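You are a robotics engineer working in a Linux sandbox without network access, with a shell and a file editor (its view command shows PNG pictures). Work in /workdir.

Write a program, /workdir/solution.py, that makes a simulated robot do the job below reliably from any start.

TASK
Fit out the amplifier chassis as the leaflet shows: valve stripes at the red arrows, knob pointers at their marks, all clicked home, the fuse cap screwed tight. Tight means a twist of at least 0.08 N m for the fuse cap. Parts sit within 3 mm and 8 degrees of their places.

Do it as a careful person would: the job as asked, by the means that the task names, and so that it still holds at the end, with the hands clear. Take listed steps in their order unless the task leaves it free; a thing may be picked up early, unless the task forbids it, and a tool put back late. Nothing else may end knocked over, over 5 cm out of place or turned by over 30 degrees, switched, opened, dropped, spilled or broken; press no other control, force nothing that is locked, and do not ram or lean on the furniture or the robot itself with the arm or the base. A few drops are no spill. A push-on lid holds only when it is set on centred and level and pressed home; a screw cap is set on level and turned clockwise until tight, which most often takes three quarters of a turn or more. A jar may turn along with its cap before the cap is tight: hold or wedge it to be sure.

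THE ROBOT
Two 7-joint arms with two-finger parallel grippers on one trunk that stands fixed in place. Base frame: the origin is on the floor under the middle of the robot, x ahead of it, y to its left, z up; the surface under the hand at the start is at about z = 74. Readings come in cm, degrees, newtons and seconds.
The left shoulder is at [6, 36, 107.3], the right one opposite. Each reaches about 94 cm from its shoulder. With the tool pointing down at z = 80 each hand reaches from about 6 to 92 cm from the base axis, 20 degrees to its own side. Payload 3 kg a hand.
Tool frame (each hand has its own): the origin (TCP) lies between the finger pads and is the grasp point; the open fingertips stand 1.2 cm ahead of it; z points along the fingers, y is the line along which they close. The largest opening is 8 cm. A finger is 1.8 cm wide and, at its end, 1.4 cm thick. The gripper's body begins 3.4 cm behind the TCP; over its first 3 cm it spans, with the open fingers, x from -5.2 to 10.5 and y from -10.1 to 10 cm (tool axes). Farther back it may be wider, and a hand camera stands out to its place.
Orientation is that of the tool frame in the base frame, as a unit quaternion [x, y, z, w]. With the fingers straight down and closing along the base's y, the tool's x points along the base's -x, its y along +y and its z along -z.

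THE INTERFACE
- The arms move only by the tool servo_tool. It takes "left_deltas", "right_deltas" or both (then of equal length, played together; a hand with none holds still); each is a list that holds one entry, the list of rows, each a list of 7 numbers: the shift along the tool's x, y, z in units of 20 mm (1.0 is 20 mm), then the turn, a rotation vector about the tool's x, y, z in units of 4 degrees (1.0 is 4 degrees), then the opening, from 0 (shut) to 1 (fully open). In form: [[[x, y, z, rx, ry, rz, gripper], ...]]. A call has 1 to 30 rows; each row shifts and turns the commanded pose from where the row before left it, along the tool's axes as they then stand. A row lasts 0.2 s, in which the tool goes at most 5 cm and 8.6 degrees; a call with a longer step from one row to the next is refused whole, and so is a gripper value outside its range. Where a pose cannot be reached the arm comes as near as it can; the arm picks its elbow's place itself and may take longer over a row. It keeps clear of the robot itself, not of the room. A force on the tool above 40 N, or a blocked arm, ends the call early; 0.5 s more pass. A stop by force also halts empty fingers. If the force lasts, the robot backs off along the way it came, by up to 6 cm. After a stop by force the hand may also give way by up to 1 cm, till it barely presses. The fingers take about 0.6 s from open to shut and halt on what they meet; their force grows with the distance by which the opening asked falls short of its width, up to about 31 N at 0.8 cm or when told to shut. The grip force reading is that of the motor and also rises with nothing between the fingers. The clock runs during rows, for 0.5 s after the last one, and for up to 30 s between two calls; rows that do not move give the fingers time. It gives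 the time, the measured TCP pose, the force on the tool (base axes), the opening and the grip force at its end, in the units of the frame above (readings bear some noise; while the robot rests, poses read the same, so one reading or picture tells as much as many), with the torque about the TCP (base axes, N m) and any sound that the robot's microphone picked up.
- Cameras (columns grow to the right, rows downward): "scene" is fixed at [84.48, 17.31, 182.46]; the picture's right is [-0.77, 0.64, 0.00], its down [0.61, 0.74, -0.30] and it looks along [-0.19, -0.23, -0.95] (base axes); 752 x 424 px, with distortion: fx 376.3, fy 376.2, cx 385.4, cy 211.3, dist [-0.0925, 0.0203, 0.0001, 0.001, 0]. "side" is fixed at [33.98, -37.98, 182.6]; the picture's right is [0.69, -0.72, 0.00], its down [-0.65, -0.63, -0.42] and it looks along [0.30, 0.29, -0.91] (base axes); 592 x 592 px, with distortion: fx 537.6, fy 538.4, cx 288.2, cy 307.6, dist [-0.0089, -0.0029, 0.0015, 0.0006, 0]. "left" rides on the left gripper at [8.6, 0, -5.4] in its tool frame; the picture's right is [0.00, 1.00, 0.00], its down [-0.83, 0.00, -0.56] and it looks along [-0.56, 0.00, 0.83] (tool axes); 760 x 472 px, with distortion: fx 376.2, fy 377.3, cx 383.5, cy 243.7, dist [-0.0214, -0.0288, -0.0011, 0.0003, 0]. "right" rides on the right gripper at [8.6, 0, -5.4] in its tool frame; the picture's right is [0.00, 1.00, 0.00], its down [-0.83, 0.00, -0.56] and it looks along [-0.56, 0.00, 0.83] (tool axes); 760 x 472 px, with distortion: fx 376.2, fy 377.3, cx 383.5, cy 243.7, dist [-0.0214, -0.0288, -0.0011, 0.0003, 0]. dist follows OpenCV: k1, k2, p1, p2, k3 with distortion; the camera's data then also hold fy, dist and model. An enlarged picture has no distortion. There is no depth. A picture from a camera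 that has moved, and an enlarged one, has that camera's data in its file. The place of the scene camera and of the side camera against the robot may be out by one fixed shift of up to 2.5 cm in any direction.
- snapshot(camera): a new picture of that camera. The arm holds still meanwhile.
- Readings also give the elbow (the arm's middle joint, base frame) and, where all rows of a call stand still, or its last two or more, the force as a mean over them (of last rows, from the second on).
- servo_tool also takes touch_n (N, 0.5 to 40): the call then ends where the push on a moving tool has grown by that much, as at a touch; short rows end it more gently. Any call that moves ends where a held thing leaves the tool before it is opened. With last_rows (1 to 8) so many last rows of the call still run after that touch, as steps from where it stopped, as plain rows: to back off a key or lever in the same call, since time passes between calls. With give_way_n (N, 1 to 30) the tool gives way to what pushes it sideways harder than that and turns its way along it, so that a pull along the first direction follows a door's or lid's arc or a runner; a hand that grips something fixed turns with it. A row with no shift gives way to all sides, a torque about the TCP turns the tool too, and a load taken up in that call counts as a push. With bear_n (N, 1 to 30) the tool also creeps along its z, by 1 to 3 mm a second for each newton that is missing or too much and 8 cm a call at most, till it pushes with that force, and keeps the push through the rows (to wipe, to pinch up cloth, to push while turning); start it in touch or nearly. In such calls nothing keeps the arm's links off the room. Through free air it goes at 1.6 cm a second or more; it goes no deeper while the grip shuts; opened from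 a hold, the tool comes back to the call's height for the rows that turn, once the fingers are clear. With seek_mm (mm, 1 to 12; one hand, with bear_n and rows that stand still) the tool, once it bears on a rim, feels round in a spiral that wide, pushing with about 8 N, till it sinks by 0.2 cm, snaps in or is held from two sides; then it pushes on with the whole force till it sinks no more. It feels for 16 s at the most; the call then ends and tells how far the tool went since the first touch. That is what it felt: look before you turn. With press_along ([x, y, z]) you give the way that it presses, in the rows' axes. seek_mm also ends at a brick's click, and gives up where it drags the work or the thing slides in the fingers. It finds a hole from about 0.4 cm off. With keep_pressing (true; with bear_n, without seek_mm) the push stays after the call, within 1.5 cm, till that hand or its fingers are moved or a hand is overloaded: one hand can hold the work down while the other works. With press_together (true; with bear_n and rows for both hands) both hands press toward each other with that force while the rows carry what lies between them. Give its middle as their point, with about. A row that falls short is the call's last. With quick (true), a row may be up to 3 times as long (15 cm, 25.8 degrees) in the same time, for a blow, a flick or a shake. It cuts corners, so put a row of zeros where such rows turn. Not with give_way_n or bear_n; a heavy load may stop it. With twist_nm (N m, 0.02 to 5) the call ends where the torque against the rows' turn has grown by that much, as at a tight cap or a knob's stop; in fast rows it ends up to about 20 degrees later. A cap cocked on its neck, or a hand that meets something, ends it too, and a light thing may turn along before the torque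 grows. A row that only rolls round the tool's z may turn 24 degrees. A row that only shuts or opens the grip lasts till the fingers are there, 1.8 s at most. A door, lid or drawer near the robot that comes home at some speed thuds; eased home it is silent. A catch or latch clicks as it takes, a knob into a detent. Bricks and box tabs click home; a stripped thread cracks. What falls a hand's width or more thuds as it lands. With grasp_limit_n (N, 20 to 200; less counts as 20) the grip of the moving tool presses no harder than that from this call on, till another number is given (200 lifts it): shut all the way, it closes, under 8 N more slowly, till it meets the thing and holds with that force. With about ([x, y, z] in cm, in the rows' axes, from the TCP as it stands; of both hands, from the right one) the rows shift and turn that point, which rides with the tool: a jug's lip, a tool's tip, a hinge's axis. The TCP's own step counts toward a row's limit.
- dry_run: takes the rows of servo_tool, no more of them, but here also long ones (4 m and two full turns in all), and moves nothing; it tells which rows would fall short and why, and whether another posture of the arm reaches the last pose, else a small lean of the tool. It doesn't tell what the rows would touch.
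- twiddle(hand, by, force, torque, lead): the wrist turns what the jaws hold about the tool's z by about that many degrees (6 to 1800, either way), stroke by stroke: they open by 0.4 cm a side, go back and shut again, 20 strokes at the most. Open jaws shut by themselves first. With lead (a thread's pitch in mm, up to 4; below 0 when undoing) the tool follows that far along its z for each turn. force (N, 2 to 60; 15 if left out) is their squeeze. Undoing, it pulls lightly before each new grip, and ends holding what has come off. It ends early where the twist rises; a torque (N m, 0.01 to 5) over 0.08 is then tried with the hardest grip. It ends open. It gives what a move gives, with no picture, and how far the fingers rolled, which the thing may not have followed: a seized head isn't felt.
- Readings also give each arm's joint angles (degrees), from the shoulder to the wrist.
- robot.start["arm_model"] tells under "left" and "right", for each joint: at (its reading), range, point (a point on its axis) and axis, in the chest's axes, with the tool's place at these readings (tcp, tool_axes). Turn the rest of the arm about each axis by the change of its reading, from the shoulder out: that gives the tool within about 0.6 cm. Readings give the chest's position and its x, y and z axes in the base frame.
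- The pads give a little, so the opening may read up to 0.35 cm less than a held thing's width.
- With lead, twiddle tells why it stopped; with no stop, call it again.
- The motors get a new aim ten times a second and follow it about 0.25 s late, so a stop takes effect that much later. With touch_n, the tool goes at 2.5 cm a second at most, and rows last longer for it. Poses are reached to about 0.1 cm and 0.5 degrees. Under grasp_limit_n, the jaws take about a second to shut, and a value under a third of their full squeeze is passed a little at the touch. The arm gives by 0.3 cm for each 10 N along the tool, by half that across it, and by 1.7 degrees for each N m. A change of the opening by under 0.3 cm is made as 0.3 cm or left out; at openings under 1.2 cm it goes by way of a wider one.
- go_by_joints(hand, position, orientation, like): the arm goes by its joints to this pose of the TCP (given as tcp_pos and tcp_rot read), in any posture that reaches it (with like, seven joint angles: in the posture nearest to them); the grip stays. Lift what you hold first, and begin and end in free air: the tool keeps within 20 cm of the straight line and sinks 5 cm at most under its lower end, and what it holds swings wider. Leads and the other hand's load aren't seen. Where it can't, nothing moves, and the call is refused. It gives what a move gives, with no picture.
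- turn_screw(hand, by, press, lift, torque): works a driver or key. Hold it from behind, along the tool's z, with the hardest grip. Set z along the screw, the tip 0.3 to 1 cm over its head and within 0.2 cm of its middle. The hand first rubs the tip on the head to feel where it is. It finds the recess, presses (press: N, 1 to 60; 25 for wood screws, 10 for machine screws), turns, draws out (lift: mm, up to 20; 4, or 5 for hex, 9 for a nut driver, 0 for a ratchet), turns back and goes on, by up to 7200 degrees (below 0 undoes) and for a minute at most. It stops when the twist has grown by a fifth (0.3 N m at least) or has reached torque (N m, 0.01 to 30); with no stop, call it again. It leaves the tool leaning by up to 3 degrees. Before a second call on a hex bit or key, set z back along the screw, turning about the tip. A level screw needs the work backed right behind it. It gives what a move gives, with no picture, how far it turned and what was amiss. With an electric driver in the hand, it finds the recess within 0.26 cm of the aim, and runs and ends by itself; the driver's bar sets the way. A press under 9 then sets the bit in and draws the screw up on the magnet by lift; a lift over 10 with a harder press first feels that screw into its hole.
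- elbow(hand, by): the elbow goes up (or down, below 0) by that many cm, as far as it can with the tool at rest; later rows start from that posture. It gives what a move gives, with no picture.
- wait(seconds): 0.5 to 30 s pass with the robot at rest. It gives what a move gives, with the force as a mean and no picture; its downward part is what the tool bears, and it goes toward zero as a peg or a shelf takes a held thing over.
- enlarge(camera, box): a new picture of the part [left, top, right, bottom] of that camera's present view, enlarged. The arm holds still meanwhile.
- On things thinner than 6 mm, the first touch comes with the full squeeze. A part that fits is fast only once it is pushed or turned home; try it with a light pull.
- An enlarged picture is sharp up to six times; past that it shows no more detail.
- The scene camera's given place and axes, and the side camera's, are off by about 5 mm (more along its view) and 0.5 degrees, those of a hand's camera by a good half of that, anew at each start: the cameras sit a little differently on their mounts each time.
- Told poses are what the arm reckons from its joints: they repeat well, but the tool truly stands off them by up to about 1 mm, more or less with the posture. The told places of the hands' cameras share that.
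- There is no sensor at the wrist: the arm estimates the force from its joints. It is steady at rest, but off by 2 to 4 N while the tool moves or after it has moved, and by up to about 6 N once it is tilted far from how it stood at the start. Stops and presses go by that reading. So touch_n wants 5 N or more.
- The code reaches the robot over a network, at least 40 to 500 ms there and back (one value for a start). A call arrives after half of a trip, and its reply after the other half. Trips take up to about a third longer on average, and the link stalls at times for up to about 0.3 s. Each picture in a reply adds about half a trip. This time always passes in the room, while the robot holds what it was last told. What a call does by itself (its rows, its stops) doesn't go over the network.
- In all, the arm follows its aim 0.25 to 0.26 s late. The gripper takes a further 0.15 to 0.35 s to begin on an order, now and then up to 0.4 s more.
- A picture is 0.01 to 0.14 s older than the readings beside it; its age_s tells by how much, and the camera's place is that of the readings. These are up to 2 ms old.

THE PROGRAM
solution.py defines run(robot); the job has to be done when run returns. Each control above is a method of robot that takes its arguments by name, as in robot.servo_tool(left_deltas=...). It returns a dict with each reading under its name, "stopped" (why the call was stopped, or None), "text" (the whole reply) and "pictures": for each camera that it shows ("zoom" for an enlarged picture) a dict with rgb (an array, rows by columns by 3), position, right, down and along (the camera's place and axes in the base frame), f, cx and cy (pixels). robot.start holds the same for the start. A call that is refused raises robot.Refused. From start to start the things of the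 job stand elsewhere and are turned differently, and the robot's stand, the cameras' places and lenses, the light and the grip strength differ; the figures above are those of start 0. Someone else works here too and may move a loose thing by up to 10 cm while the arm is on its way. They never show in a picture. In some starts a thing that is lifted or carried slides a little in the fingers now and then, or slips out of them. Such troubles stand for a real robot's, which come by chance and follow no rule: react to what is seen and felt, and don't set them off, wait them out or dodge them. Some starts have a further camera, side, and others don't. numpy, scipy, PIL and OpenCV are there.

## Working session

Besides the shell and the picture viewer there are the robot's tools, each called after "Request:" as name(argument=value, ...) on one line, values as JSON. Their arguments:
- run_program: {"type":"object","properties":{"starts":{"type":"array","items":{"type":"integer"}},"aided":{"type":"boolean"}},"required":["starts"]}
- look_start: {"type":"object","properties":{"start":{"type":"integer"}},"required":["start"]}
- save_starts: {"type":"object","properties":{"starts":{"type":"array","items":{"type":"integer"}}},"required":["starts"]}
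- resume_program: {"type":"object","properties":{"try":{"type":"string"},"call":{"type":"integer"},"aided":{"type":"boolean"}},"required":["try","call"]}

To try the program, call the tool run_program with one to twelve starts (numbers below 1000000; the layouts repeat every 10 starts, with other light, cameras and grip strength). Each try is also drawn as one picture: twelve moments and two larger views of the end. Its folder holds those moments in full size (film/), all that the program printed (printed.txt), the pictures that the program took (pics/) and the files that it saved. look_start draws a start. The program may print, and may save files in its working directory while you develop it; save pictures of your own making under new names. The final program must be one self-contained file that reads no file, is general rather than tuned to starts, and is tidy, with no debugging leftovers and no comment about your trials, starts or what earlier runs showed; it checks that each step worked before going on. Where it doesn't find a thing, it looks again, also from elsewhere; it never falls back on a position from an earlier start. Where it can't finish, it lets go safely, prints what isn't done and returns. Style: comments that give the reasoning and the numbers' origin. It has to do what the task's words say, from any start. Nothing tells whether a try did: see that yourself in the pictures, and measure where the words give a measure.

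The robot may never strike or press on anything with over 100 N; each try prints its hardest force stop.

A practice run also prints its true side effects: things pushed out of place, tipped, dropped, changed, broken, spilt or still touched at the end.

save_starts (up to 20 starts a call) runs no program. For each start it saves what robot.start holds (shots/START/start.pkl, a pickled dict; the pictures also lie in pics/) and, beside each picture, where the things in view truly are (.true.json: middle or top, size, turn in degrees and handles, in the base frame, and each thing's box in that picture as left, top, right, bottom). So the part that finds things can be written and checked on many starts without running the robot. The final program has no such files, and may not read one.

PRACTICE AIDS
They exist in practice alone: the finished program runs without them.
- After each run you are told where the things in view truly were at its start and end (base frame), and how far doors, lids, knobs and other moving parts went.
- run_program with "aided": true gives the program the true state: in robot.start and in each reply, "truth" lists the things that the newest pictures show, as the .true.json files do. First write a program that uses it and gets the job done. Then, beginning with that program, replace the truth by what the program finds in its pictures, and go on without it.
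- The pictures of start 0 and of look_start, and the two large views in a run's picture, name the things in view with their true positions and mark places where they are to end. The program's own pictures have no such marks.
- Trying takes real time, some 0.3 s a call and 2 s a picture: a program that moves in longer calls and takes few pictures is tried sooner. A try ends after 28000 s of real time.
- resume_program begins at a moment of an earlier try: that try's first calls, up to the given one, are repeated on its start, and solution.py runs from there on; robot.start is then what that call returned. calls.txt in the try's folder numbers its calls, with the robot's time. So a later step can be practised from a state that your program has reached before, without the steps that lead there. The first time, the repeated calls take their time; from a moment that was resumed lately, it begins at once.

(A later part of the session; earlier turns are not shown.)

Request:
run_program(starts=[2,7,1], aided=true)

```text
start 2: the program ran to its end; ended at 3573 s after 1217 calls; force stops 0; side effects: none; picture: runs/015_start2/film.png
truly, at the start (base frame, cm): amplifier chassis middle [71.5, -1.0, 80.1], turned -90.0 degrees; glass fuse middle [71.0, -40.0, 76.4], turned -90.0 degrees; small valve middle [71.0, 36.0, 78.1], turned -90.0 degrees; screening can middle [75.6, -28.9, 76.2], turned 172.0 degrees; small valve middle [71.0, 29.0, 78.1], turned -90.0 degrees; screening can middle [85.4, -28.3, 76.2], turned 10.0 degrees; small valve middle [62.7, 24.9, 75.8], turned 131.0 degrees; screening can middle [81.5, -38.0, 78.0], turned -90.0 degrees; output valve middle [80.0, 29.0, 79.7], turned -65.0 degrees; output valve middle [71.8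, 21.6, 77.5], turned 107.0 degrees; rectifier valve middle [80.0, 36.0, 78.9], turned -55.0 degrees; filter capacitor middle [52.3, -21.1, 75.7], turned 121.0 degrees; filter capacitor middle [66.6, -21.2, 76.6], turned 93.0 degrees; red pointer knob middle [53.3, -33.5, 75.1], turned 96.0 degrees; blue pointer knob middle [56.3, 19.8, 75.7], turned 50.0 degrees; green pointer knob middle [60.7, 33.8, 75.7], turned 27.0 degrees
truly, at the end (base frame, cm): amplifier chassis middle [71.5, -1.0, 80.1], turned -90.0 degrees; glass fuse middle [62.8, -13.4, 79.7], turned -49.0 degrees; small valve middle [69.7, 11.5, 82.5], turned 174.0 degrees; screening can middle [69.7, 5.5, 82.7], turned -176.0 degrees; small valve middle [69.7, 5.5, 82.5], turned -38.0 degrees; screening can middle [62.5, -37.3, 78.0], turned 75.0 degrees; small valve middle [69.7, -0.5, 82.4], turned 18.0 degrees; screening can middle [69.7, 11.5, 82.7], turned -114.0 degrees; output valve middle [77.1, 11.5, 84.2], turned -90.0 degrees; output valve middle [77.1, 5.0, 84.2], turned -90.0 degrees; rectifier valve middle [77.1, -1.5, 83.5], turned -90.0 degrees; filter capacitor middle [69.8, -6.8, 82.3], turned -138.0 degrees; filter capacitor middle [69.7, -13.4, 82.3], turned -124.0 degrees; red pointer knob middle [64.2, 12.0, 80.6], turned -92.0 degrees; blue pointer knob middle [64.2, 6.7, 80.6], turned -91.0 degrees; green pointer knob middle [64.2, 1.3, 80.6], turned -92.0 degrees
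ld [ 0.04 -0.    0.59]
    #1171 t=3445 r {'touch_n': 20.0} p=[62.38, -29.06, 77.86] F=[-0.7, -0.9, 0.9] o=2.23 g=30.7
  held #1173 score 0.92 shift [-0.05  0.01 -0.02] turn [-0.02 -0.53 -0.  ] hold [-0.    0.01  0.57] world [64.15 -3.9  82.88] 
  chassis #1173 n 47 (array([ 0.06,  0.08, -0.  ]), 0.87)
    #1175 t=3460 r {'seek_mm': 4.0, 'bear_n': 28.0} p=[64.25, -3.89, 81.14] F=[-0.2, -1.3, 2.3] o=2.23 g=31.2 the right tool went since the first touch: [-0.05, 0.0, -0.11] heard: snap stopped in row 5 (right hand): it sank and bears again, or is held from two sides; the commanded pose is now the measured one
  study #1178-1180 yellow knob views 2 score 0.95 [64.25 -3.9  80.53] tilt 2.7/117 spin -5.7 marked True moved [-0.01  0.   -0.04] off seat [ 0.05  0.09 -0.07] 
  move #1180 left cost 9.1 lean 3/0 w 2.3 op 3.1 from [64.22 -3.85 81.63] to [64.2  -3.99 81.7 ] SEAT
  hover #1184 score 0.97 shift [ 0.   -0.09  0.  ]
    #1186 t=3491 l {'touch_n': 7.0} p=[64.19, -3.89, 81.67] F=[-2.0, 0.7, 2.8] o=3.02 g=0.1
  gripped #1187 o=2.18 hold [-0.05 -0.    1.09]
  study #1191-1193 yellow knob views 2 score 0.98 [64.23 -3.96 80.61] tilt 2.8/171 spin -2.7 marked True moved [-0.01 -0.04  0.08] off seat [0.03 0.02 0.01] 
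=== 17 white knob #1193 t=3504 real=2736
  study #1193-1198 white knob views 2 score 0.98 [45.26 28.41 74.9 ] tilt 0.0/107 spin -107.4 marked True moved [ 0.01  0.02 -0.  ]  
  move #1198 left cost 15.3 lean 15/15 w 2.3 op 3.1 from [45.32 28.53 75.98] to [64.07 -9.26 81.69] SEAT
  hover #1200 score 0.79 shift [-0.01 -0.07  0.  ]
    #1202 t=3528 l {'touch_n': 7.0} p=[45.34, 28.48, 75.95] F=[-1.4, -0.3, 1.1] o=3.09 g=0.0
  gripped #1203 o=2.16 hold [-0.13  0.    1.06]
    #1204 t=3531 l {'touch_n': 20.0} p=[45.33, 28.47, 77.61] F=[-1.5, 0.4, 2.8] o=2.16 g=30.8
  held #1207 score 0.72 shift [ 0.03  0.02 -0.  ] turn [-0.01 -1.18 -0.  ] hold [-0.1   0.02  1.06] world [64.25 -9.3  83.02] 
  chassis #1207 n 43 (array([ 0.06,  0.  , -0.  ]), 0.89)
    #1209 t=3552 l {'seek_mm': 4.0, 'bear_n': 28.0} p=[64.14, -9.21, 81.67] F=[0.1, 1.4, 1.9] o=2.16 g=30.7 the left tool went since the first touch: [-0.04, 0.01, -0.12] heard: snap stopped in row 5 (left hand): it sank and bears again, or is held from two sides; the commanded pose is now the measured one
  study #1212-1215 white knob views 2 score 0.79 [64.24 -9.29 80.54] tilt 2.8/142 spin -2.5 marked True moved [-0.11 -0.02 -0.08] off seat [ 0.05  0.   -0.07] 
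RESULT ++++++++-++-++++++ t=3573 real=2779 calls=1217

start 7: the program ran to its end; ended at 2966 s after 1148 calls; force stops 0; side effects: none; picture: runs/015_start7/film.png
truly, at the start (base frame, cm): amplifier chassis middle [71.5, -11.0, 80.1], turned -90.0 degrees; glass fuse middle [71.0, -50.0, 76.4], turned -90.0 degrees; small valve middle [71.0, 26.0, 78.1], turned -90.0 degrees; screening can middle [81.5, -34.0, 78.0], turned -90.0 degrees; small valve middle [71.0, 19.0, 78.1], turned -90.0 degrees; screening can middle [81.5, -41.0, 78.0], turned -90.0 degrees; small valve middle [71.0, 12.0, 78.1], turned -90.0 degrees; screening can middle [76.0, -35.3, 76.2], turned 30.0 degrees; output valve middle [80.0, 19.0, 79.7], turned -65.0 degrees; output valve middle [80.0, 12.0, 79.7], turned -110.0 degrees; rectifier valve middle [80.0, 26.0, 78.9], turned -55.0 degrees; filter capacitor middle [53.3, -36.4, 76.2], turned -136.0 degrees; filter capacitor middle [69.9, -44.4, 76.6], turned 90.0 degrees; red pointer knob middle [61.6, -43.8, 75.7], turned 175.0 degrees; blue pointer knob middle [59.6, 14.6, 75.7], turned -13.0 degrees; green pointer knob middle [60.0, 28.2, 75.7], turned -174.0 degrees
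truly, at the end (base frame, cm): amplifier chassis middle [71.5, -11.0, 80.1], turned -90.0 degrees; glass fuse middle [64.0, -24.5, 81.0], turned -90.0 degrees; small valve middle [69.7, 1.5, 82.5], turned -97.0 degrees; screening can middle [69.7, -4.5, 82.7], turned 43.0 degrees; small valve middle [73.1, -6.3, 80.4], turned -91.0 degrees; screening can middle [69.0, -13.4, 80.8], turned 108.0 degrees; small valve middle [69.7, -4.5, 82.5], turned 164.0 degrees; screening can middle [67.2, -9.0, 80.7], turned 166.0 degrees; output valve middle [77.2, 1.5, 84.3], turned -90.0 degrees; output valve middle [77.2, -5.0, 84.3], turned -89.0 degrees; rectifier valve middle [77.1, -11.5, 83.5], turned -90.0 degrees; filter capacitor middle [69.7, -16.8, 82.3], turned -179.0 degrees; filter capacitor middle [69.7, -23.4, 82.3], turned -57.0 degrees; red pointer knob middle [64.2, 2.0, 80.6], turned -90.0 degrees; blue pointer knob middle [59.6, 14.6, 75.7], turned -13.0 degrees; green pointer knob middle [64.2, -8.6, 80.6], turned -100.0 degrees
    #1120 t=2906 r  p=[59.21, 8.05, 89.2] F=[1.2, 1.6, 0.6] o=7.1 g=0.1 right hand out of reach, approached as far as the arm can: row 9 (row 9: joint 1 at its end (1 is at the shoulder); short by 0.4 cm and 4.0 degrees)
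Trouble: the right arm doesn't reach [58. 10. 89.].
    #1123 t=2911 r  p=[58.34, 8.63, 92.05] F=[1.1, 2.3, 0.7] o=7.89 g=0.1 right hand out of reach, approached as far as the arm can: row 5 (row 5: joint 1 at its end (1 is at the shoulder); short by 0.8 cm and 2.0 degrees)
    #1126 t=2918 r  p=[60.16, 8.13, 89.12] F=[1.7, 1.2, 0.5] o=7.89 g=0.1 right hand out of reach, approached as far as the arm can: row 21 (row 21: joint 1 at its end (1 is at the shoulder); short by 0.1 cm and 5.0 degrees)
    #1128 t=2921 r  p=[60.57, 7.95, 89.11] F=[1.2, 3.1, -0.1] o=7.89 g=0.0 right hand out of reach, approached as far as the arm can: row 5 (row 5: joint 1 at its end (1 is at the shoulder); short by 0.1 cm and 5.0 degrees)
    #1129 t=2923 r  p=[61.24, 7.34, 89.05] F=[1.4, 1.0, -0.8] o=7.89 g=0.0 right hand out of reach, approached as far as the arm can: row 9 (row 9: joint 1 at its end (1 is at the shoulder); short by 0.2 cm and 5.0 degrees)
Trouble: the right arm doesn't reach [61.  8. 89.].
    #1134 t=2933 r  p=[59.33, 8.39, 89.08] F=[0.8, 2.5, 0.3] o=7.89 g=0.0 right hand out of reach, approached as far as the arm can: row 19 (row 19: joint 1 at its end (1 is at the shoulder); short by 0.3 cm and 5.0 degrees)
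    #1136 t=2936 r  p=[59.34, 8.26, 89.07] F=[0.9, 2.2, 0.7] o=7.89 g=0.1 right hand out of reach, approached as far as the arm can: row 6 (row 6: joint 1 at its end (1 is at the shoulder); short by 0.4 cm and 4.0 degrees)
    #1137 t=2938 r  p=[59.14, 8.0, 89.2] F=[1.7, 1.4, 0.8] o=7.89 g=0.0 right hand out of reach, approached as far as the arm can: row 8 (row 8: joint 1 at its end (1 is at the shoulder); short by 0.4 cm and 4.0 degrees)
Trouble: the right arm doesn't reach [58. 10. 89.].
    #1142 t=2949 r  p=[59.98, 8.19, 89.09] F=[0.1, 1.4, -0.2] o=7.89 g=0.1 right hand out of reach, approached as far as the arm can: row 20 (row 20: joint 1 at its end (1 is at the shoulder); short by 0.2 cm and 5.0 degrees)
    #1144 t=2953 r  p=[61.25, 7.37, 89.04] F=[0.3, 1.0, -0.1] o=7.89 g=0.0 right hand out of reach, approached as far as the arm can: row 12 (row 12: joint 1 at its end (1 is at the shoulder); short by 0.2 cm and 5.0 degrees)
Trouble: the right arm doesn't reach [61.  8. 89.].
RESULT ++++++-+-+++++--+- t=2966 real=1968 calls=1148

start 1: the program ran to its end; ended at 4387 s after 1696 calls; force stops 1, the hardest at 40 N; side effects: none; picture: runs/015_start1/film.png
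truly, at the start (base frame, cm): amplifier chassis middle [66.5, -11.0, 80.1], turned -90.0 degrees; glass fuse middle [66.0, -50.0, 76.4], turned -90.0 degrees; small valve middle [66.0, 26.0, 78.1], turned -90.0 degrees; screening can middle [80.2, -33.0, 76.2], turned 49.0 degrees; small valve middle [66.0, 19.0, 78.1], turned -90.0 degrees; screening can middle [74.3, -39.2, 76.2], turned -29.0 degrees; small valve middle [62.8, 8.8, 76.8], turned 30.0 degrees; screening can middle [76.5, -48.0, 78.0], turned -90.0 degrees; output valve middle [75.0, 19.0, 79.7], turned -65.0 degrees; output valve middle [66.7, 13.8, 77.5], turned 85.0 degrees; rectifier valve middle [75.0, 26.0, 78.9], turned -55.0 degrees; filter capacitor middle [52.2, -33.2, 76.5], turned 101.0 degrees; filter capacitor middle [65.3, -37.2, 76.6], turned 27.0 degrees; red pointer knob middle [47.0, -40.4, 74.9], turned 179.0 degrees; blue pointer knob middle [51.6, 12.9, 75.7], turned 89.0 degrees; green pointer knob middle [50.7, 28.6, 75.7], turned -120.0 degrees
truly, at the end (base frame, cm): amplifier chassis middle [66.6, -11.0, 80.1], turned -90.0 degrees; glass fuse middle [58.9, -24.5, 81.0], turned -70.0 degrees; small valve middle [65.2, -4.8, 82.7], turned -173.0 degrees; screening can middle [64.8, 1.5, 82.7], turned 113.0 degrees; small valve middle [65.6, 6.0, 75.8], turned -90.0 degrees; screening can middle [64.6, -2.1, 80.7], turned 84.0 degrees; small valve middle [61.8, 11.8, 76.5], turned -103.0 degrees; screening can middle [63.1, 7.9, 77.1], turned 76.0 degrees; output valve middle [72.0, -5.2, 82.2], turned 157.0 degrees; output valve middle [66.7, 13.8, 77.5], turned 85.0 degrees; rectifier valve middle [72.2, -11.5, 83.4], turned -91.0 degrees; filter capacitor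 middle [64.7, -23.4, 82.3], turned -160.0 degrees; filter capacitor middle [64.7, -16.9, 82.4], turned -80.0 degrees; red pointer knob middle [59.3, 2.0, 80.6], turned -91.0 degrees; blue pointer knob middle [59.3, -3.3, 80.6], turned -86.0 degrees; green pointer knob middle [59.3, -8.7, 80.6], turned -94.0 degrees
=0.0 stops so far: 1, the hardest at 40 N
    #1679 t=4346 l  p=[43.8, 29.87, 102.06] F=[-1.7, 0.0, -1.7] o=4.28 g=0.0 stops so far: 1, the hardest at 40 N
    #1680 t=4349 l  p=[38.02, 48.02, 107.27] F=[-1.5, -0.2, -0.5] o=4.28 g=0.1 stops so far: 1, the hardest at 40 N
    #1681 t=4354 r  p=[58.77, -20.96, 93.8] F=[2.0, -0.8, -2.5] o=3.01 g=0.2 stops so far: 1, the hardest at 40 N
  study #1678-1682 white knob views 2 score 0.76 [ 59.31 -19.1   80.36] tilt 1.7/165 spin -3.7 marked True moved [ 0.09 -0.03 -0.04] off seat [ 0.08  0.12 -0.23] 
  move #1682 right cost 15.6 lean 2/0 w 2.3 op 3.1 from [ 59.29 -19.09  80.96] to [ 59.23 -19.22  81.19] SEAT
    #1683 t=4361 r  p=[59.31, -19.09, 84.41] F=[1.4, -1.3, -1.8] o=3.01 g=0.0 stops so far: 1, the hardest at 40 N
  hover #1684 score 0.91 shift [ 0.09 -0.07  0.  ]
    #1685 t=4362 r  p=[59.43, -19.13, 83.97] F=[2.2, -2.2, -1.9] o=3.01 g=0.1 stops so far: 1, the hardest at 40 N
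    #1686 t=4364 r {'touch_n': 7.0} p=[59.38, -19.2, 81.0] F=[2.2, -0.6, -2.4] o=3.01 g=0.1 stops so far: 1, the hardest at 40 N
    #1687 t=4365 r  p=[59.36, -19.28, 81.02] F=[1.8, -2.8, -2.3] o=2.21 g=35.0 stops so far: 1, the hardest at 40 N
  gripped #1687 o=2.21 hold [-0.01  0.    0.66]
    #1688 t=4367 r  p=[59.35, -19.24, 81.03] F=[7.7, -4.5, -1.8] o=2.21 g=34.5 heard: pop stops so far: 1, the hardest at 40 N
    #1689 t=4369 r {'seek_mm': 4.0, 'bear_n': 28.0} p=[59.37, -19.28, 81.02] F=[3.7, -1.9, -1.6] o=2.21 g=35.2 the right tool went since the first touch: [0.02, -0.03, 0.0] heard: snap stops so far: 1, the hardest at 40 N stopped in row 5 (right hand): it sank and bears again, or is held from two sides; the commanded pose is now the measured one
    #1690 t=4370 r  p=[59.36, -19.28, 81.01] F=[2.6, -1.8, -1.6] o=3.01 g=0.0 stops so far: 1, the hardest at 40 N
    #1691 t=4372 r  p=[59.44, -19.34, 84.42] F=[1.9, -1.5, -2.6] o=3.01 g=0.0 stops so far: 1, the hardest at 40 N
    #1693 t=4378 r  p=[60.45, -20.9, 93.75] F=[3.1, -1.0, -1.3] o=3.01 g=0.1 stops so far: 1, the hardest at 40 N
  study #1692-1694 white knob views 2 score 0.93 [ 59.3  -19.22  80.56] tilt 3.0/-147 spin 0.9 marked True moved [-0.09  0.07  0.19] off seat [ 0.08 -0.   -0.03] 
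    #1695 t=4385 r  p=[37.81, -47.91, 107.14] F=[3.8, 0.1, -1.3] o=3.01 g=0.1 stops so far: 1, the hardest at 40 N
    #1696 t=4387 r  p=[38.01, -48.05, 107.36] F=[2.9, -0.7, -2.4] o=3.01 g=0.1 stops so far: 1, the hardest at 40 N
RESULT ---------++-++-+++ t=4387 real=3350 calls=1696
```

```bash
cd /workdir; grep -v "touch_n': 20.0\|touch_n': 7.0} p.*g=0.[0-9]$" runs/015_start2/printed.txt | sed 's/stopped in row 5 (.* hand): it sank and bears again.*/SANK/; s/the [a-z]* tool went since the first touch/went/; s/stopped in row [0-9]* (.* hand): the push.*/TOUCH/' | cut -c1-230 | head -190
```

```text
  chassis #21 n 342 (array([-0.01,  0.  ,  0.01]), 0.89)
  chassis #21 n 296 (array([-0.02, -0.01,  0.01]), 0.84)
  chassis #21 n 376 (array([-0.  , -0.  , -0.01]), 0.89)
  chassis #21 n 360 (array([-0.01, -0.04,  0.02]), 0.88)
  chassis #21 n 343 (array([ 0.04,  0.01, -0.01]), 0.87)
  chassis #21 n 341 (array([0.02, 0.02, 0.01]), 0.89)
  chassis #21 n 380 (array([0.  , 0.03, 0.  ]), 0.89)
  chassis #21 n 277 (array([-0.02,  0.03, -0.02]), 0.88)
found 18 #82 t=184 real=160 chassis [71.5  -1.09 79.3 ] tilt 0.1/90 spin -0.0 holders 3
      rectifier valve [79.95 35.86 79.01] tilt 0.0/138 spin -0.0 | truth rectifier valve [80.0, 36.0, 78.9] tilt 0 yaw -55.0
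      output valve [79.95 28.9  79.81] tilt 0.0/142 spin -0.0 | truth output valve [80.0, 29.0, 79.7] tilt 0 yaw -65.0
      small valve [70.93 28.88 78.13] tilt 0.0/-44 spin 179.1 | truth small valve [71.0, 29.0, 78.1] tilt 0 yaw -90.0
      small valve [70.95 35.89 78.13] tilt 0.0/143 spin 179.1 | truth small valve [71.0, 36.0, 78.1] tilt 0 yaw -90.0
      fuse [ 70.93 -40.08  76.39] tilt 0.0/-133 spin -0.1 | truth glass fuse [71.0, -40.0, 76.4] tilt 0 yaw -90.0
      filter capacitor [ 52.26 -21.24  75.69] tilt 89.9/-141 spin -50.5 | truth filter capacitor [52.3, -21.1, 75.7] tilt 90 yaw 121.0
      filter capacitor [ 66.53 -21.29  76.48] tilt 90.1/-177 spin 92.8 | truth filter capacitor [66.6, -21.2, 76.6] tilt 90 yaw 93.0
      output valve [71.82 21.55 77.53] tilt 91.8/-175 spin -105.2 | truth output valve [71.8, 21.6, 77.5] tilt 92 yaw 107.0
      screening can [ 81.44 -38.06  78.05] tilt 0.0/85 spin -0.0 | truth screening can [81.5, -38.0, 78.0] tilt 0 yaw -90.0
      screening can [ 75.55 -28.87  76.16] tilt 89.2/83 spin -7.2 | truth screening can [75.6, -28.9, 76.2] tilt 90 yaw 172.0
      small valve [62.73 24.87 75.79] tilt 89.9/-139 spin -49.3 | truth small valve [62.7, 24.9, 75.8] tilt 90 yaw 131.0
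      screening can [ 85.26 -28.15  76.2 ] tilt 91.5/99 spin 9.3 | truth screening can [85.4, -28.3, 76.2] tilt 90 yaw 10.0
      fuse cap [ 65.15 -50.44  75.08] tilt 0.0/44 spin -3.2 
      white knob [45.25 28.39 74.9 ] tilt 0.0/126 spin 0.2 
      green knob [60.66 33.69 75.7 ] tilt 0.0/-171 spin 2.4 | truth green pointer knob [60.7, 33.8, 75.7] tilt 0 yaw 27.0
      yellow knob [ 54.64 -27.4   75.25] tilt 27.5/-179 spin -11.3 
      blue knob [56.27 19.69 75.7 ] tilt 0.0/-172 spin -0.0 | truth blue pointer knob [56.3, 19.8, 75.7] tilt 0 yaw 50.0
      red knob [ 53.29 -33.58  75.08] tilt 89.6/-174 spin -81.9 | truth red pointer knob [53.3, -33.5, 75.1] tilt 90 yaw 96.0
=== 0 output valve #82 t=184 real=160
  study #82-86 output valve views 2 score 0.72 [80.01 28.91 79.81] tilt 0.0/109 spin -155.1 marked True moved [0.06 0.01 0.  ]  | truth output valve [80.0, 29.0, 79.7] tilt 0 yaw -65.0
  move #86 left cost 0.8 lean 0/0 w 2.8 op 4.8 from [80.01 28.91 81.96] to [77.11 11.41 86.44] SEAT
  hover #88 score 0.80 shift [-0.02  0.06 -0.01]
  gripped #91 o=2.73 hold [-0.01  0.    2.13]
  held #94 score 0.89 shift [0.02 0.05 0.05] turn [-0.19 -0.64 -0.  ] hold [0.01 0.05 2.19] world [77.21 11.4  86.42] | truth output valve [77.2, 11.4, 86.4] tilt 0 yaw -90.0
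  chassis #94 n 193 (array([ 0.01, -0.01,  0.03]), 0.86)
    #96 t=249 l {'seek_mm': 4.0, 'bear_n': 28.0} p=[77.12, 11.44, 86.4] F=[-0.5, 0.0, 0.6] o=2.73 g=30.9 went: [0.06, 0.03, -0.8] heard: snap SANK
  study #99-101 output valve views 2 score 0.83 [77.15 11.37 84.16] tilt 0.5/-42 spin 179.5 marked True moved [ 0.   -0.1  -0.05] off seat [ 0.04 -0.04 -0.13] | truth output valve [77.1, 11.4, 84.3] tilt 1 yaw -90.0
=== 1 output valve #101 t=259 real=201
  study #101-106 output valve views 2 score 0.81 [71.84 21.56 77.53] tilt 92.1/-175 spin -108.3 marked False moved [0.02 0.01 0.01]  | truth output valve [71.8, 21.6, 77.5] tilt 92 yaw 107.0
  move #106 left cost 46.6 lean 2/10 w 2.8 op 4.8 from [69.66 21.35 78.57] to [ 57.25 -22.01  77.48] 
  hover #108 score 0.84 shift [ 0.02  0.03 -0.  ]
  gripped #111 o=2.65 hold [-2.14 -0.    1.11]
  held #116 score 0.68 shift [ 0.11 -0.02 -0.1 ] turn [ 0.    1.42 -0.14] hold [-2.04 -0.02  1.  ] world [ 59.3  -22.23  77.96] | truth output valve [59.4, -22.2, 78.2] tilt 100 yaw 116.0
    #118 t=305 l {'touch_n': 5.0} p=[57.27, -21.91, 77.86] F=[-0.6, -0.8, 2.6] o=2.65 g=30.8 stopped in row 5 (left hand): the force on the tool changed by as much as was asked; the commanded pose now lies on the row's line, as fa
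Trouble: the output valve isn't where it was.
found 18 #140 t=360 real=261 chassis [71.5  -1.09 79.3 ] tilt 0.1/90 spin -0.0 holders 3
      rectifier valve [79.95 35.86 79.01] tilt 0.0/138 spin -0.0 | truth rectifier valve [80.0, 36.0, 78.9] tilt 0 yaw -55.0
      small valve [70.93 28.88 78.13] tilt 0.0/-44 spin 179.1 | truth small valve [71.0, 29.0, 78.1] tilt 0 yaw -90.0
      small valve [70.95 35.89 78.13] tilt 0.0/143 spin 179.1 | truth small valve [71.0, 36.0, 78.1] tilt 0 yaw -90.0
      fuse [ 70.93 -40.08  76.39] tilt 0.0/-133 spin -0.1 | truth glass fuse [71.0, -40.0, 76.4] tilt 0 yaw -90.0
      screening can [ 81.44 -38.06  78.05] tilt 0.0/85 spin -0.0 | truth screening can [81.5, -38.0, 78.0] tilt 0 yaw -90.0
      screening can [ 75.55 -28.87  76.16] tilt 89.2/83 spin -7.2 | truth screening can [75.6, -28.9, 76.2] tilt 90 yaw 172.0
      small valve [62.73 24.87 75.79] tilt 89.9/-139 spin -49.3 | truth small valve [62.7, 24.9, 75.8] tilt 90 yaw 131.0
      screening can [ 85.26 -28.15  76.2 ] tilt 91.5/99 spin 9.3 | truth screening can [85.4, -28.3, 76.2] tilt 90 yaw 10.0
      fuse cap [ 65.15 -50.44  75.08] tilt 0.0/44 spin -3.2 
      white knob [45.25 28.39 74.9 ] tilt 0.0/126 spin 0.2 
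      green knob [60.66 33.69 75.7 ] tilt 0.0/-171 spin 2.4 | truth green pointer knob [60.7, 33.8, 75.7] tilt 0 yaw 27.0
      blue knob [56.27 19.69 75.7 ] tilt 0.0/-172 spin -0.0 | truth blue pointer knob [56.3, 19.8, 75.7] tilt 0 yaw 50.0
      filter capacitor [ 66.56 -21.08  76.46] tilt 89.9/-178 spin 91.2 | truth filter capacitor [66.6, -21.0, 76.5] tilt 90 yaw 92.0
      filter capacitor [ 52.24 -21.23  75.7 ] tilt 89.6/-141 spin -50.3 | truth filter capacitor [52.3, -21.1, 75.7] tilt 90 yaw 121.0
      yellow knob [ 54.64 -27.38  75.23] tilt 26.6/-179 spin -11.2 
      red knob [ 53.29 -33.57  75.11] tilt 89.6/-175 spin -82.7 | truth red pointer knob [53.3, -33.5, 75.1] tilt 90 yaw 96.0
      output valve [ 59.89 -23.51  76.28] tilt 92.1/165 spin 95.0 | truth output valve [59.9, -23.4, 76.3] tilt 92 yaw -115.0
  study #140-145 output valve views 2 score 0.74 [ 59.91 -23.47  76.28] tilt 92.1/165 spin 177.6 marked False moved [0.02 0.04 0.01]  | truth output valve [59.9, -23.4, 76.3] tilt 92 yaw -115.0
  move #145 left cost 25.3 lean 32/60 w 2.8 op 3.6 from [ 57.58 -22.84  76.63] to [64.08 19.63 81.85] 
  hover #151 score 0.56 shift [ 0.02 -0.04  0.01]
  gripped #154 o=2.69 hold [-1.9   0.    1.61]
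  held #158 score 0.81 shift [-0.05  0.   -0.1 ] turn [-0.03 -1.69 -0.05] hold [-1.94  0.    1.52] world [64.17 19.22 81.05] | truth output valve [64.1, 19.0, 81.1] tilt 3 yaw 68.0
    #160 t=423 l {'touch_n': 5.0} p=[64.05, 19.69, 81.88] F=[-2.2, -1.5, 0.8] o=2.69 g=30.9 stopped in row 11 (left hand): the force on the tool changed by as much as was asked; the commanded pose now lies on the row's line, as fa
  study #162-169 output valve views 3 score 0.90 [63.82 18.52 79.45] tilt 0.0/-20 spin -21.5 marked True moved [-0.15 -0.75 -0.01]  | truth output valve [63.8, 18.6, 79.4] tilt 0 yaw 68.0
  move #169 left cost 1.9 lean 8/7 w 2.8 op 4.8 from [63.82 18.52 82.6 ] to [77.1   4.91 87.45] SEAT
  hover #172 score 0.89 shift [-0.06 -0.03 -0.01]
  gripped #175 o=2.73 hold [-0.41  0.    3.09]
  held #179 score 0.87 shift [-0.03  0.1  -0.05] turn [-0.42 -0.03 -0.06] hold [-0.45  0.1   3.04] world [77.21  4.86 86.58] | truth output valve [77.2, 4.9, 86.6] tilt 1 yaw -90.0
  chassis #179 n 124 (array([0.  , 0.  , 0.03]), 0.88)
    #181 t=481 l {'seek_mm': 4.0, 'bear_n': 28.0} p=[77.15, 4.98, 87.35] F=[-1.2, 1.6, 2.3] o=2.73 g=30.4 went: [0.11, 0.03, -0.86] heard: snap SANK
  study #184-187 output valve views 2 score 0.90 [77.12  4.88 84.15] tilt 0.1/-43 spin 179.9 marked True moved [-0.04 -0.   -0.13] off seat [ 0.02 -0.03 -0.15] | truth output valve [77.1, 5.0, 84.2] tilt 0 yaw -90.0
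=== 2 rectifier valve #187 t=493 real=342
  study #187-191 rectifier valve views 2 score 0.90 [80.02 35.91 79.01] tilt 0.0/-180 spin -145.2 marked True moved [0.07 0.04 0.  ]  | truth rectifier valve [80.0, 36.0, 78.9] tilt 0 yaw -55.0
  move #191 left cost 4.8 lean 8/8 w 2.8 op 4.8 from [80.02 35.91 81.36] to [77.1  -1.59 85.85] SEAT
  hover #193 score 0.89 shift [-0.04  0.   -0.01]
  gripped #196 o=2.71 hold [ 0.32 -0.    2.29]
  held #199 score 0.58 shift [0.06 0.03 0.06] turn [-0.16 -0.04  0.02] hold [0.38 0.03 2.35] world [77.14 -1.49 85.77] | truth rectifier valve [77.2, -1.5, 85.7] tilt 0 yaw -90.0
  chassis #199 n 70 (array([ 0., -0., -0.]), 0.85)
    #201 t=532 l {'seek_mm': 4.0, 'bear_n': 28.0} p=[77.13, -1.61, 85.81] F=[-2.8, -0.2, 2.2] o=2.71 g=30.9 went: [0.04, 0.0, -0.83] heard: snap SANK
  study #204-206 rectifier valve views 2 score 0.62 [77.16 -1.65 83.39] tilt 1.0/-52 spin 179.3 marked True moved [ 0.06 -0.13 -0.04] off seat [ 0.06 -0.06 -0.11] | truth rectifier valve [77.1, -1.6, 83.5] tilt 1 yaw -90.0
=== 3 small valve #206 t=541 real=375
  study #206-211 small valve views 2 score 0.93 [71.04 35.89 78.13] tilt 0.0/-120 spin 179.1 marked False moved [0.09 0.01 0.  ]  | truth small valve [71.0, 36.0, 78.1] tilt 0 yaw -90.0
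  move #211 left cost 2.0 lean 0/0 w 2.0 op 4.0 from [71.04 35.89 79.78] to [69.71 11.41 84.14] SEAT
  hover #214 score 0.90 shift [-0.05 -0.08 -0.  ]
  gripped #217 o=1.95 hold [-0.06  0.    1.7 ]
  held #220 score 0.92 shift [-0.01 -0.03  0.01] turn [-0.06  0.07  0.  ] hold [-0.07 -0.03  1.71] world [69.72 11.38 84.2 ] | truth small valve [69.8, 11.4, 84.2] tilt 0 yaw 172.0
  chassis #220 n 152 (array([-0.01, -0.  ,  0.02]), 0.88)
    #222 t=599 l {'seek_mm': 4.0, 'bear_n': 28.0} p=[69.62, 11.66, 84.55] F=[-5.2, 1.7, 10.3] o=1.95 g=30.9 went: [-0.05, 0.18, -0.18]
    #223 t=609 l {'seek_mm': 4.0, 'bear_n': 28.0} p=[69.56, 11.55, 83.89] F=[0.5, 0.3, 0.7] o=1.95 g=31.5 went: [-0.03, -0.1, -0.64] heard: snap SANK
  study #226-228 small valve views 2 score 0.92 [69.73 11.4  82.33] tilt 0.5/-132 spin 78.8 marked False moved [ 0.07 -0.04  0.15] off seat [ 0.02 -0.01 -0.16] | truth small valve [69.7, 11.5, 82.4] tilt 0 yaw 174.0
=== 4 small valve #228 t=619 real=444
  study #228-233 small valve views 2 score 0.92 [71.03 28.86 78.13] tilt 0.0/172 spin 179.1 marked False moved [ 0.09 -0.02 -0.  ]  | truth small valve [71.0, 29.0, 78.1] tilt 0 yaw -90.0
  move #233 left cost 2.5 lean 7/7 w 2.0 op 4.0 from [71.03 28.86 79.78] to [69.71  5.41 84.15] SEAT
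  hover #235 score 0.92 shift [-0.07  0.04  0.  ]
  gripped #238 o=1.95 hold [-0.19  0.    1.73]
  held #242 score 0.89 shift [0.05 0.06 0.06] turn [0.04 0.47 0.01] hold [-0.14  0.06  1.79] world [69.79  5.34 84.19] | truth small valve [69.7, 5.3, 84.2] tilt 0 yaw 121.0
  chassis #242 n 147 (array([ 0.02, -0.02,  0.01]), 0.85)
    #244 t=675 l {'seek_mm': 4.0, 'bear_n': 28.0} p=[69.52, 5.6, 84.79] F=[-3.8, -4.8, 10.4] o=1.95 g=31.0 went: [-0.18, 0.09, 0.0]
    #245 t=686 l {'seek_mm': 4.0, 'bear_n': 28.0} p=[69.05, 5.27, 84.24] F=[-0.3, 0.9, 5.5] o=1.95 g=30.8 went: [-0.48, -0.33, -0.57] heard: snap SANK
  study #248-251 small valve views 2 score 0.92 [69.46  5.32 82.46] tilt 10.1/-173 spin 26.2 marked False moved [0.23 0.04 0.01] off seat [-0.25 -0.09 -0.03] | truth small valve [69.3, 5.4, 82.5] tilt 8 yaw 120.0
  move #251 left cost 11.9 lean 3/8 w 2.0 op 4.0 from [69.17  5.29 84.09] to [64.  19.2 79.3] 
  hover #253 score 0.87 shift [-0.05 -0.04 -0.  ]
  gripped #256 o=1.95 hold [-0.22 -0.    1.68]
  held #259 score 0.87 shift [ 0.11  0.04 -0.09] turn [-0.03  1.62 -0.  ] hold [-0.11  0.04  1.59] world [64.   19.26 79.21] | truth small valve [64.0, 19.2, 79.2] tilt 2 yaw 34.0
    #261 t=721 l {'touch_n': 5.0} p=[64.0, 19.17, 79.22] F=[0.6, 1.0, 1.2] o=1.95 g=31.1 stopped in row 9 (left hand): the force on the tool changed by as much as was asked; the commanded pose now lies on the row's line, as far al
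  study #263-267 small valve views 2 score 0.91 [64.05 19.16 77.65] tilt 0.0/150 spin -60.1 marked False moved [ 0.01 -0.06  0.02]  | truth small valve [64.1, 19.2, 77.6] tilt 0 yaw 34.0
  move #267 left cost 2.1 lean 7/7 w 2.0 op 4.0 from [64.05 19.16 79.3 ] to [69.71  5.41 84.15] SEAT
  hover #269 score 0.92 shift [ 0.    0.06 -0.  ]
  gripped #272 o=1.97 hold [-0.23 -0.    1.64]
  held #275 score 0.90 shift [0.08 0.02 0.01] turn [0.18 0.36 0.02] hold [-0.15  0.02  1.65] world [69.79  5.35 84.21] | truth small valve [69.7, 5.4, 84.2] tilt 1 yaw -46.0
  chassis #275 n 142 (array([ 0.02, -0.01,  0.02]), 0.86)
    #277 t=773 l {'seek_mm': 4.0, 'bear_n': 28.0} p=[69.3, 5.43, 84.43] F=[1.3, -0.7, 5.8] o=1.95 g=31.1 went: [-0.38, -0.02, -0.22]
    #278 t=776 l {'touch_n': 33.0} p=[69.41, 5.44, 83.92] F=[-3.0, -1.9, 27.8] o=1.95 g=31.1 heard: snap
  study #281-283 small valve views 2 score 0.92 [69.54  5.38 82.42] tilt 4.9/-171 spin -142.0 marked False moved [ 0.06 -0.04  0.15] off seat [-0.17 -0.03 -0.08] | truth small valve [69.5, 5.4, 82.5] tilt 5 yaw -38.0
=== 5 small valve #283 t=788 real=584
  study #283-287 small valve views 2 score 0.92 [62.78 24.9  75.83] tilt 89.7/-140 spin -49.3 marked False moved [0.06 0.02 0.04]  | truth small valve [62.7, 24.9, 75.8] tilt 90 yaw 131.0
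  move #287 left cost 41.3 lean 0/0 w 2.0 op 4.0 from [62.14 24.35 76.33] to [63.18 20.54 76.28] 
  hover #289 score 0.88 shift [-0.03 -0.02  0.  ]
  gripped #292 o=1.91 hold [-0.86  0.    0.53]
  held #295 score 0.80 shift [-0.06 -0.03 -0.12] turn [0.   0.14 0.  ] hold [-0.92 -0.03  0.41] world [63.55 19.69 77.4 ] | truth small valve [63.6, 19.8, 77.4] tilt 90 yaw 30.0
    #297 t=825 l {'touch_n': 5.0} p=[63.2, 20.6, 76.29] F=[0.4, -0.3, 0.5] o=1.91 g=31.3 stopped in row 9 (left hand): the force on the tool changed by as much as was asked; the commanded pose now lies on the row's line, as far al
  study #299-303 small valve views 2 score 0.91 [63.64 19.7  75.8 ] tilt 89.7/120 spin -149.7 marked False moved [ 0.02 -0.08 -0.08]  | truth small valve [63.6, 19.8, 75.8] tilt 90 yaw 30.0
  move #303 left cost 21.9 lean 30/60 w 2.0 op 4.0 from [63.   20.8  76.54] to [63.6  20.34 78.93] 
  hover #305 score 0.81 shift [-0.03  0.04 -0.  ]
  gripped #308 o=1.91 hold [-0.71  0.    1.29]
  held #312 score 0.86 shift [ 0.13  0.   -0.01] turn [ 0.02 -1.06  0.03] hold [-0.58  0.    1.28] world [63.65 19.57 79.32] | truth small valve [63.6, 19.7, 79.3] tilt 0 yaw -124.0
    #314 t=870 l {'touch_n': 5.0} p=[63.57, 20.45, 78.82] F=[-1.4, -1.2, 2.9] o=1.91 g=30.5 stopped in row 8 (left hand): the force on the tool changed by as much as was asked; the commanded pose now lies on the row's line, as far
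  study #316-322 small valve views 2 score 0.93 [63.57 19.57 77.65] tilt 0.0/-101 spin 47.0 marked False moved [ 0.01 -0.04 -0.05]  | truth small valve [63.6, 19.7, 77.6] tilt 0 yaw -124.0
  move #322 left cost 2.0 lean 0/0 w 2.0 op 4.0 from [63.57 19.57 79.3 ] to [69.7  -0.59 84.15] SEAT
  hover #324 score 0.90 shift [-0.01  0.08 -0.  ]
  gripped #327 o=1.95 hold [0.06 0.   1.7 ]
    #329 t=914 l  p=[64.07, 17.86, 85.81] F=[-0.6, 0.8, 0.6] o=0.0 g=23.2 stopped in row 5 (left hand): the held thing left the tool; the commanded pose is now the measured one
Trouble: the small valve slipped out of the fingers.
found 18 #339 t=937 real=669 chassis [71.5  -1.09 79.3 ] tilt 0.1/90 spin -0.0 holders 3
      fuse [ 70.93 -40.08  76.39] tilt 0.0/-133 spin -0.1 | truth glass fuse [71.0, -40.0, 76.4] tilt 0 yaw -90.0
      screening can [ 81.44 -38.06  78.05] tilt 0.0/85 spin -0.0 | truth screening can [81.5, -38.0, 78.0] tilt 0 yaw -90.0
      screening can [ 75.55 -28.87  76.16] tilt 89.2/83 spin -7.2 | truth screening can [75.6, -28.9, 76.2] tilt 90 yaw 172.0
      screening can [ 85.26 -28.15  76.2 ] tilt 91.5/99 spin 9.3 | truth screening can [85.4, -28.3, 76.2] tilt 90 yaw 10.0
      fuse cap [ 65.15 -50.44  75.08] tilt 0.0/44 spin -3.2 
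      white knob [45.25 28.39 74.9 ] tilt 0.0/126 spin 0.2 
      green knob [60.66 33.69 75.7 ] tilt 0.0/-171 spin 2.4 | truth green pointer knob [60.7, 33.8, 75.7] tilt 0 yaw 27.0
      filter capacitor [ 66.56 -21.08  76.46] tilt 89.9/-178 spin 91.2 | truth filter capacitor [66.6, -21.0, 76.5] tilt 90 yaw 92.0
      filter capacitor [ 52.24 -21.23  75.7 ] tilt 89.6/-141 spin -50.3 | truth filter capacitor [52.3, -21.1, 75.7] tilt 90 yaw 121.0
      yellow knob [ 54.64 -27.38  75.23] tilt 26.6/-179 spin -11.2 
      red knob [ 53.29 -33.57  75.11] tilt 89.6/-175 spin -82.7 | truth red pointer knob [53.3, -33.5, 75.1] tilt 90 yaw 96.0
      blue knob [56.27 19.72 75.7 ] tilt 0.0/171 spin -0.0 | truth blue pointer knob [56.3, 19.8, 75.7] tilt 0 yaw 50.0
      small valve [66.24 19.46 76.15] tilt 72.0/-1 spin -33.8 | truth small valve [66.3, 19.6, 76.3] tilt 72 yaw -102.0
  study #339-343 small valve views 2 score 0.91 [66.22 19.49 76.31] tilt 71.8/-1 spin -33.6 marked False moved [-0.02  0.03  0.16]  | truth small valve [66.3, 19.6, 76.3] tilt 72 yaw -102.0
  move #343 left cost 46.7 lean 10/15 w 2.0 op 4.0 from [66.23 19.6  76.97] to [63.49 19.79 76.41] 
  hover #346 score 0.84 shift [0.05 0.01 0.  ]
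  gripped #349 o=1.93 hold [-0.06 -0.    0.61]
  held #352 score 0.88 shift [ 0.3  -0.02 -0.53] turn [ 0.02 -1.01  0.08] hold [ 0.24 -0.02  0.08] world [63.42 19.89 77.72] | truth small valve [63.6, 19.5, 77.4] tilt 89 yaw 28.0
  held #354 score 0.82 shift [-0.08 -0.01  0.04] turn [ 0.03 -0.16  0.11] hold [ 0.15 -0.02  0.13] world [63.6  19.59 77.3 ] | truth small valve [63.8, 19.3, 76.9] tilt 88 yaw 28.0
    #356 t=987 l {'touch_n': 5.0} p=[63.7, 19.5, 76.37] F=[-0.4, 0.6, 2.7] o=1.93 g=31.5 stopped in row 4 (left hand): the force on the tool changed by as much as was asked; the commanded pose now lies on the row's line, as far al
  study #358-362 small valve views 2 score 0.93 [63.63 19.07 75.81] tilt 89.9/119 spin 148.4 marked False moved [ 0.01 -0.52 -0.41]  | truth small valve [63.6, 19.2, 75.8] tilt 90 yaw 29.0
  move #362 left cost 21.9 lean 30/60 w 2.0 op 4.0 from [63.   20.17 76.55] to [63.6  20.34 78.93] 
  hover #365 score 0.82 shift [-0.   -0.04  0.01]
  gripped #368 o=1.91 hold [-0.71  0.    1.32]
  held #372 score 0.85 shift [ 0.13 -0.   -0.13] turn [-0.   -1.45 -0.  ] hold [-0.59 -0.    1.19] world [63.66 19.69 79.25] | truth small valve [63.7, 19.8, 79.2] tilt 0 yaw 144.0
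    #374 t=1032 l {'touch_n': 5.0} p=[63.59, 20.32, 78.77] F=[-1.8, -2.9, 2.0] o=1.91 g=30.8 stopped in row 9 (left hand): the force on the tool changed by as much as was asked; the commanded pose now lies on the row's line, as fa
  study #376-382 small valve views 2 score 0.93 [63.59 19.46 77.65] tilt 0.0/-136 spin -89.8 marked False moved [-0.01 -0.09 -0.04]  | truth small valve [63.6, 19.6, 77.6] tilt 0 yaw 145.0
  move #382 left cost 2.0 lean 0/0 w 2.0 op 4.0 from [63.59 19.46 79.3 ] to [69.7  -0.59 84.15] SEAT
  hover #384 score 0.91 shift [ 0.01  0.12 -0.  ]
  gripped #387 o=1.95 hold [-0.02  0.    1.65]
  held #390 score 0.87 shift [ 0.1  -0.02  0.02] turn [-0.06  0.46 -0.  ] hold [ 0.07 -0.02  1.66] world [69.59 -0.7  84.41] | truth small valve [69.7, -0.5, 84.4] tilt 0 yaw -116.0
  chassis #390 n 102 (array([ 0.01,  0.  , -0.  ]), 0.87)
    #392 t=1091 l {'seek_mm': 4.0, 'bear_n': 28.0} p=[69.48, -0.47, 84.23] F=[-1.2, -1.0, 0.0] o=1.95 g=31.0 went: [-0.24, 0.09, -0.44] SANK
    #393 t=1094 l {'touch_n': 33.0} p=[69.53, -0.5, 83.99] F=[-5.6, 0.6, 23.6] o=1.95 g=31.2 heard: snap
  study #396-398 small valve views 2 score 0.91 [69.66 -0.56 82.38] tilt 1.6/116 spin 9.7 marked False moved [0.15 0.05 0.05] off seat [-0.04  0.03 -0.12] | truth small valve [69.7, -0.5, 82.5] tilt 2 yaw -116.0
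=== 6 screening can #398 t=1104 real=770
  study #398-404 screening can views 2 score 0.82 [ 81.52 -38.07  78.05] tilt 0.0/35 spin -0.0 marked False moved [ 0.08 -0.01  0.  ]  | truth screening can [81.5, -38.0, 78.0] tilt 0 yaw -90.0
  move #404 right cost 4.6 lean 7/7 w 2.8 op 4.8 from [ 81.47 -38.11  80.59] to [69.65 11.39 85.24] SEAT
  hover #406 score 0.79 shift [-0.    0.01 -0.01]
  gripped #409 o=2.69 hold [0.17 0.   2.42]
  held #413 score 0.90 shift [-0.04 -0.02  0.03] turn [ 0.02 -0.18 -0.  ] hold [ 0.13 -0.02  2.46] world [69.72 11.48 89.89] | truth screening can [69.7, 11.5, 90.0] tilt 1 yaw -110.0
  chassis #413 n 23 (array([0., 0., 0.]), 0.8)
    #415 t=1164 r {'seek_mm': 4.0, 'bear_n': 28.0} p=[69.54, 11.45, 84.99] F=[-1.2, -2.2, 2.5] o=2.65 g=30.4 went: [-0.03, 0.06, -0.19] heard: snap SANK
  study #418-422 screening can views 2 score 0.94 [69.73 11.42 82.64] tilt 0.5/71 spin -20.4 marked False moved [ 0.   -0.02  0.1 ] off seat [ 0.03  0.01 -0.05] | truth screening can [69.7, 11.5, 82.7] tilt 0 yaw -114.0
=== 7 screening can #422 t=1183 real=822
  study #422-428 screening can views 2 score 0.85 [ 75.62 -28.85  76.14] tilt 90.6/83 spin -7.6 marked False moved [ 0.07  0.02 -0.02]  | truth screening can [75.6, -28.9, 76.2] tilt 90 yaw 172.0
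  move #428 right cost 31.8 lean 14/15 w 2.8 op 4.8 from [ 75.47 -30.01  76.63] to [ 64.79 -30.58  76.67] 
  hover #431 score 0.79 shift [-0.02 -0.03 -0.  ]
  gripped #434 o=2.62 hold [0.98 0.   0.78]
  held #438 score 0.82 shift [-0.04 -0.07  0.09] turn [-0.02  0.59  0.06] hold [ 0.94 -0.07  0.87] world [ 64.29 -31.61  77.61] | truth screening can [64.2, -31.6, 77.7] tilt 89 yaw -28.0
    #440 t=1242 r {'touch_n': 5.0} p=[64.73, -30.54, 76.64] F=[-1.5, -0.9, 3.6] o=2.62 g=30.6 stopped in row 12 (right hand): the force on the tool changed by as much as was asked; the commanded pose now lies on the row's line, as
```

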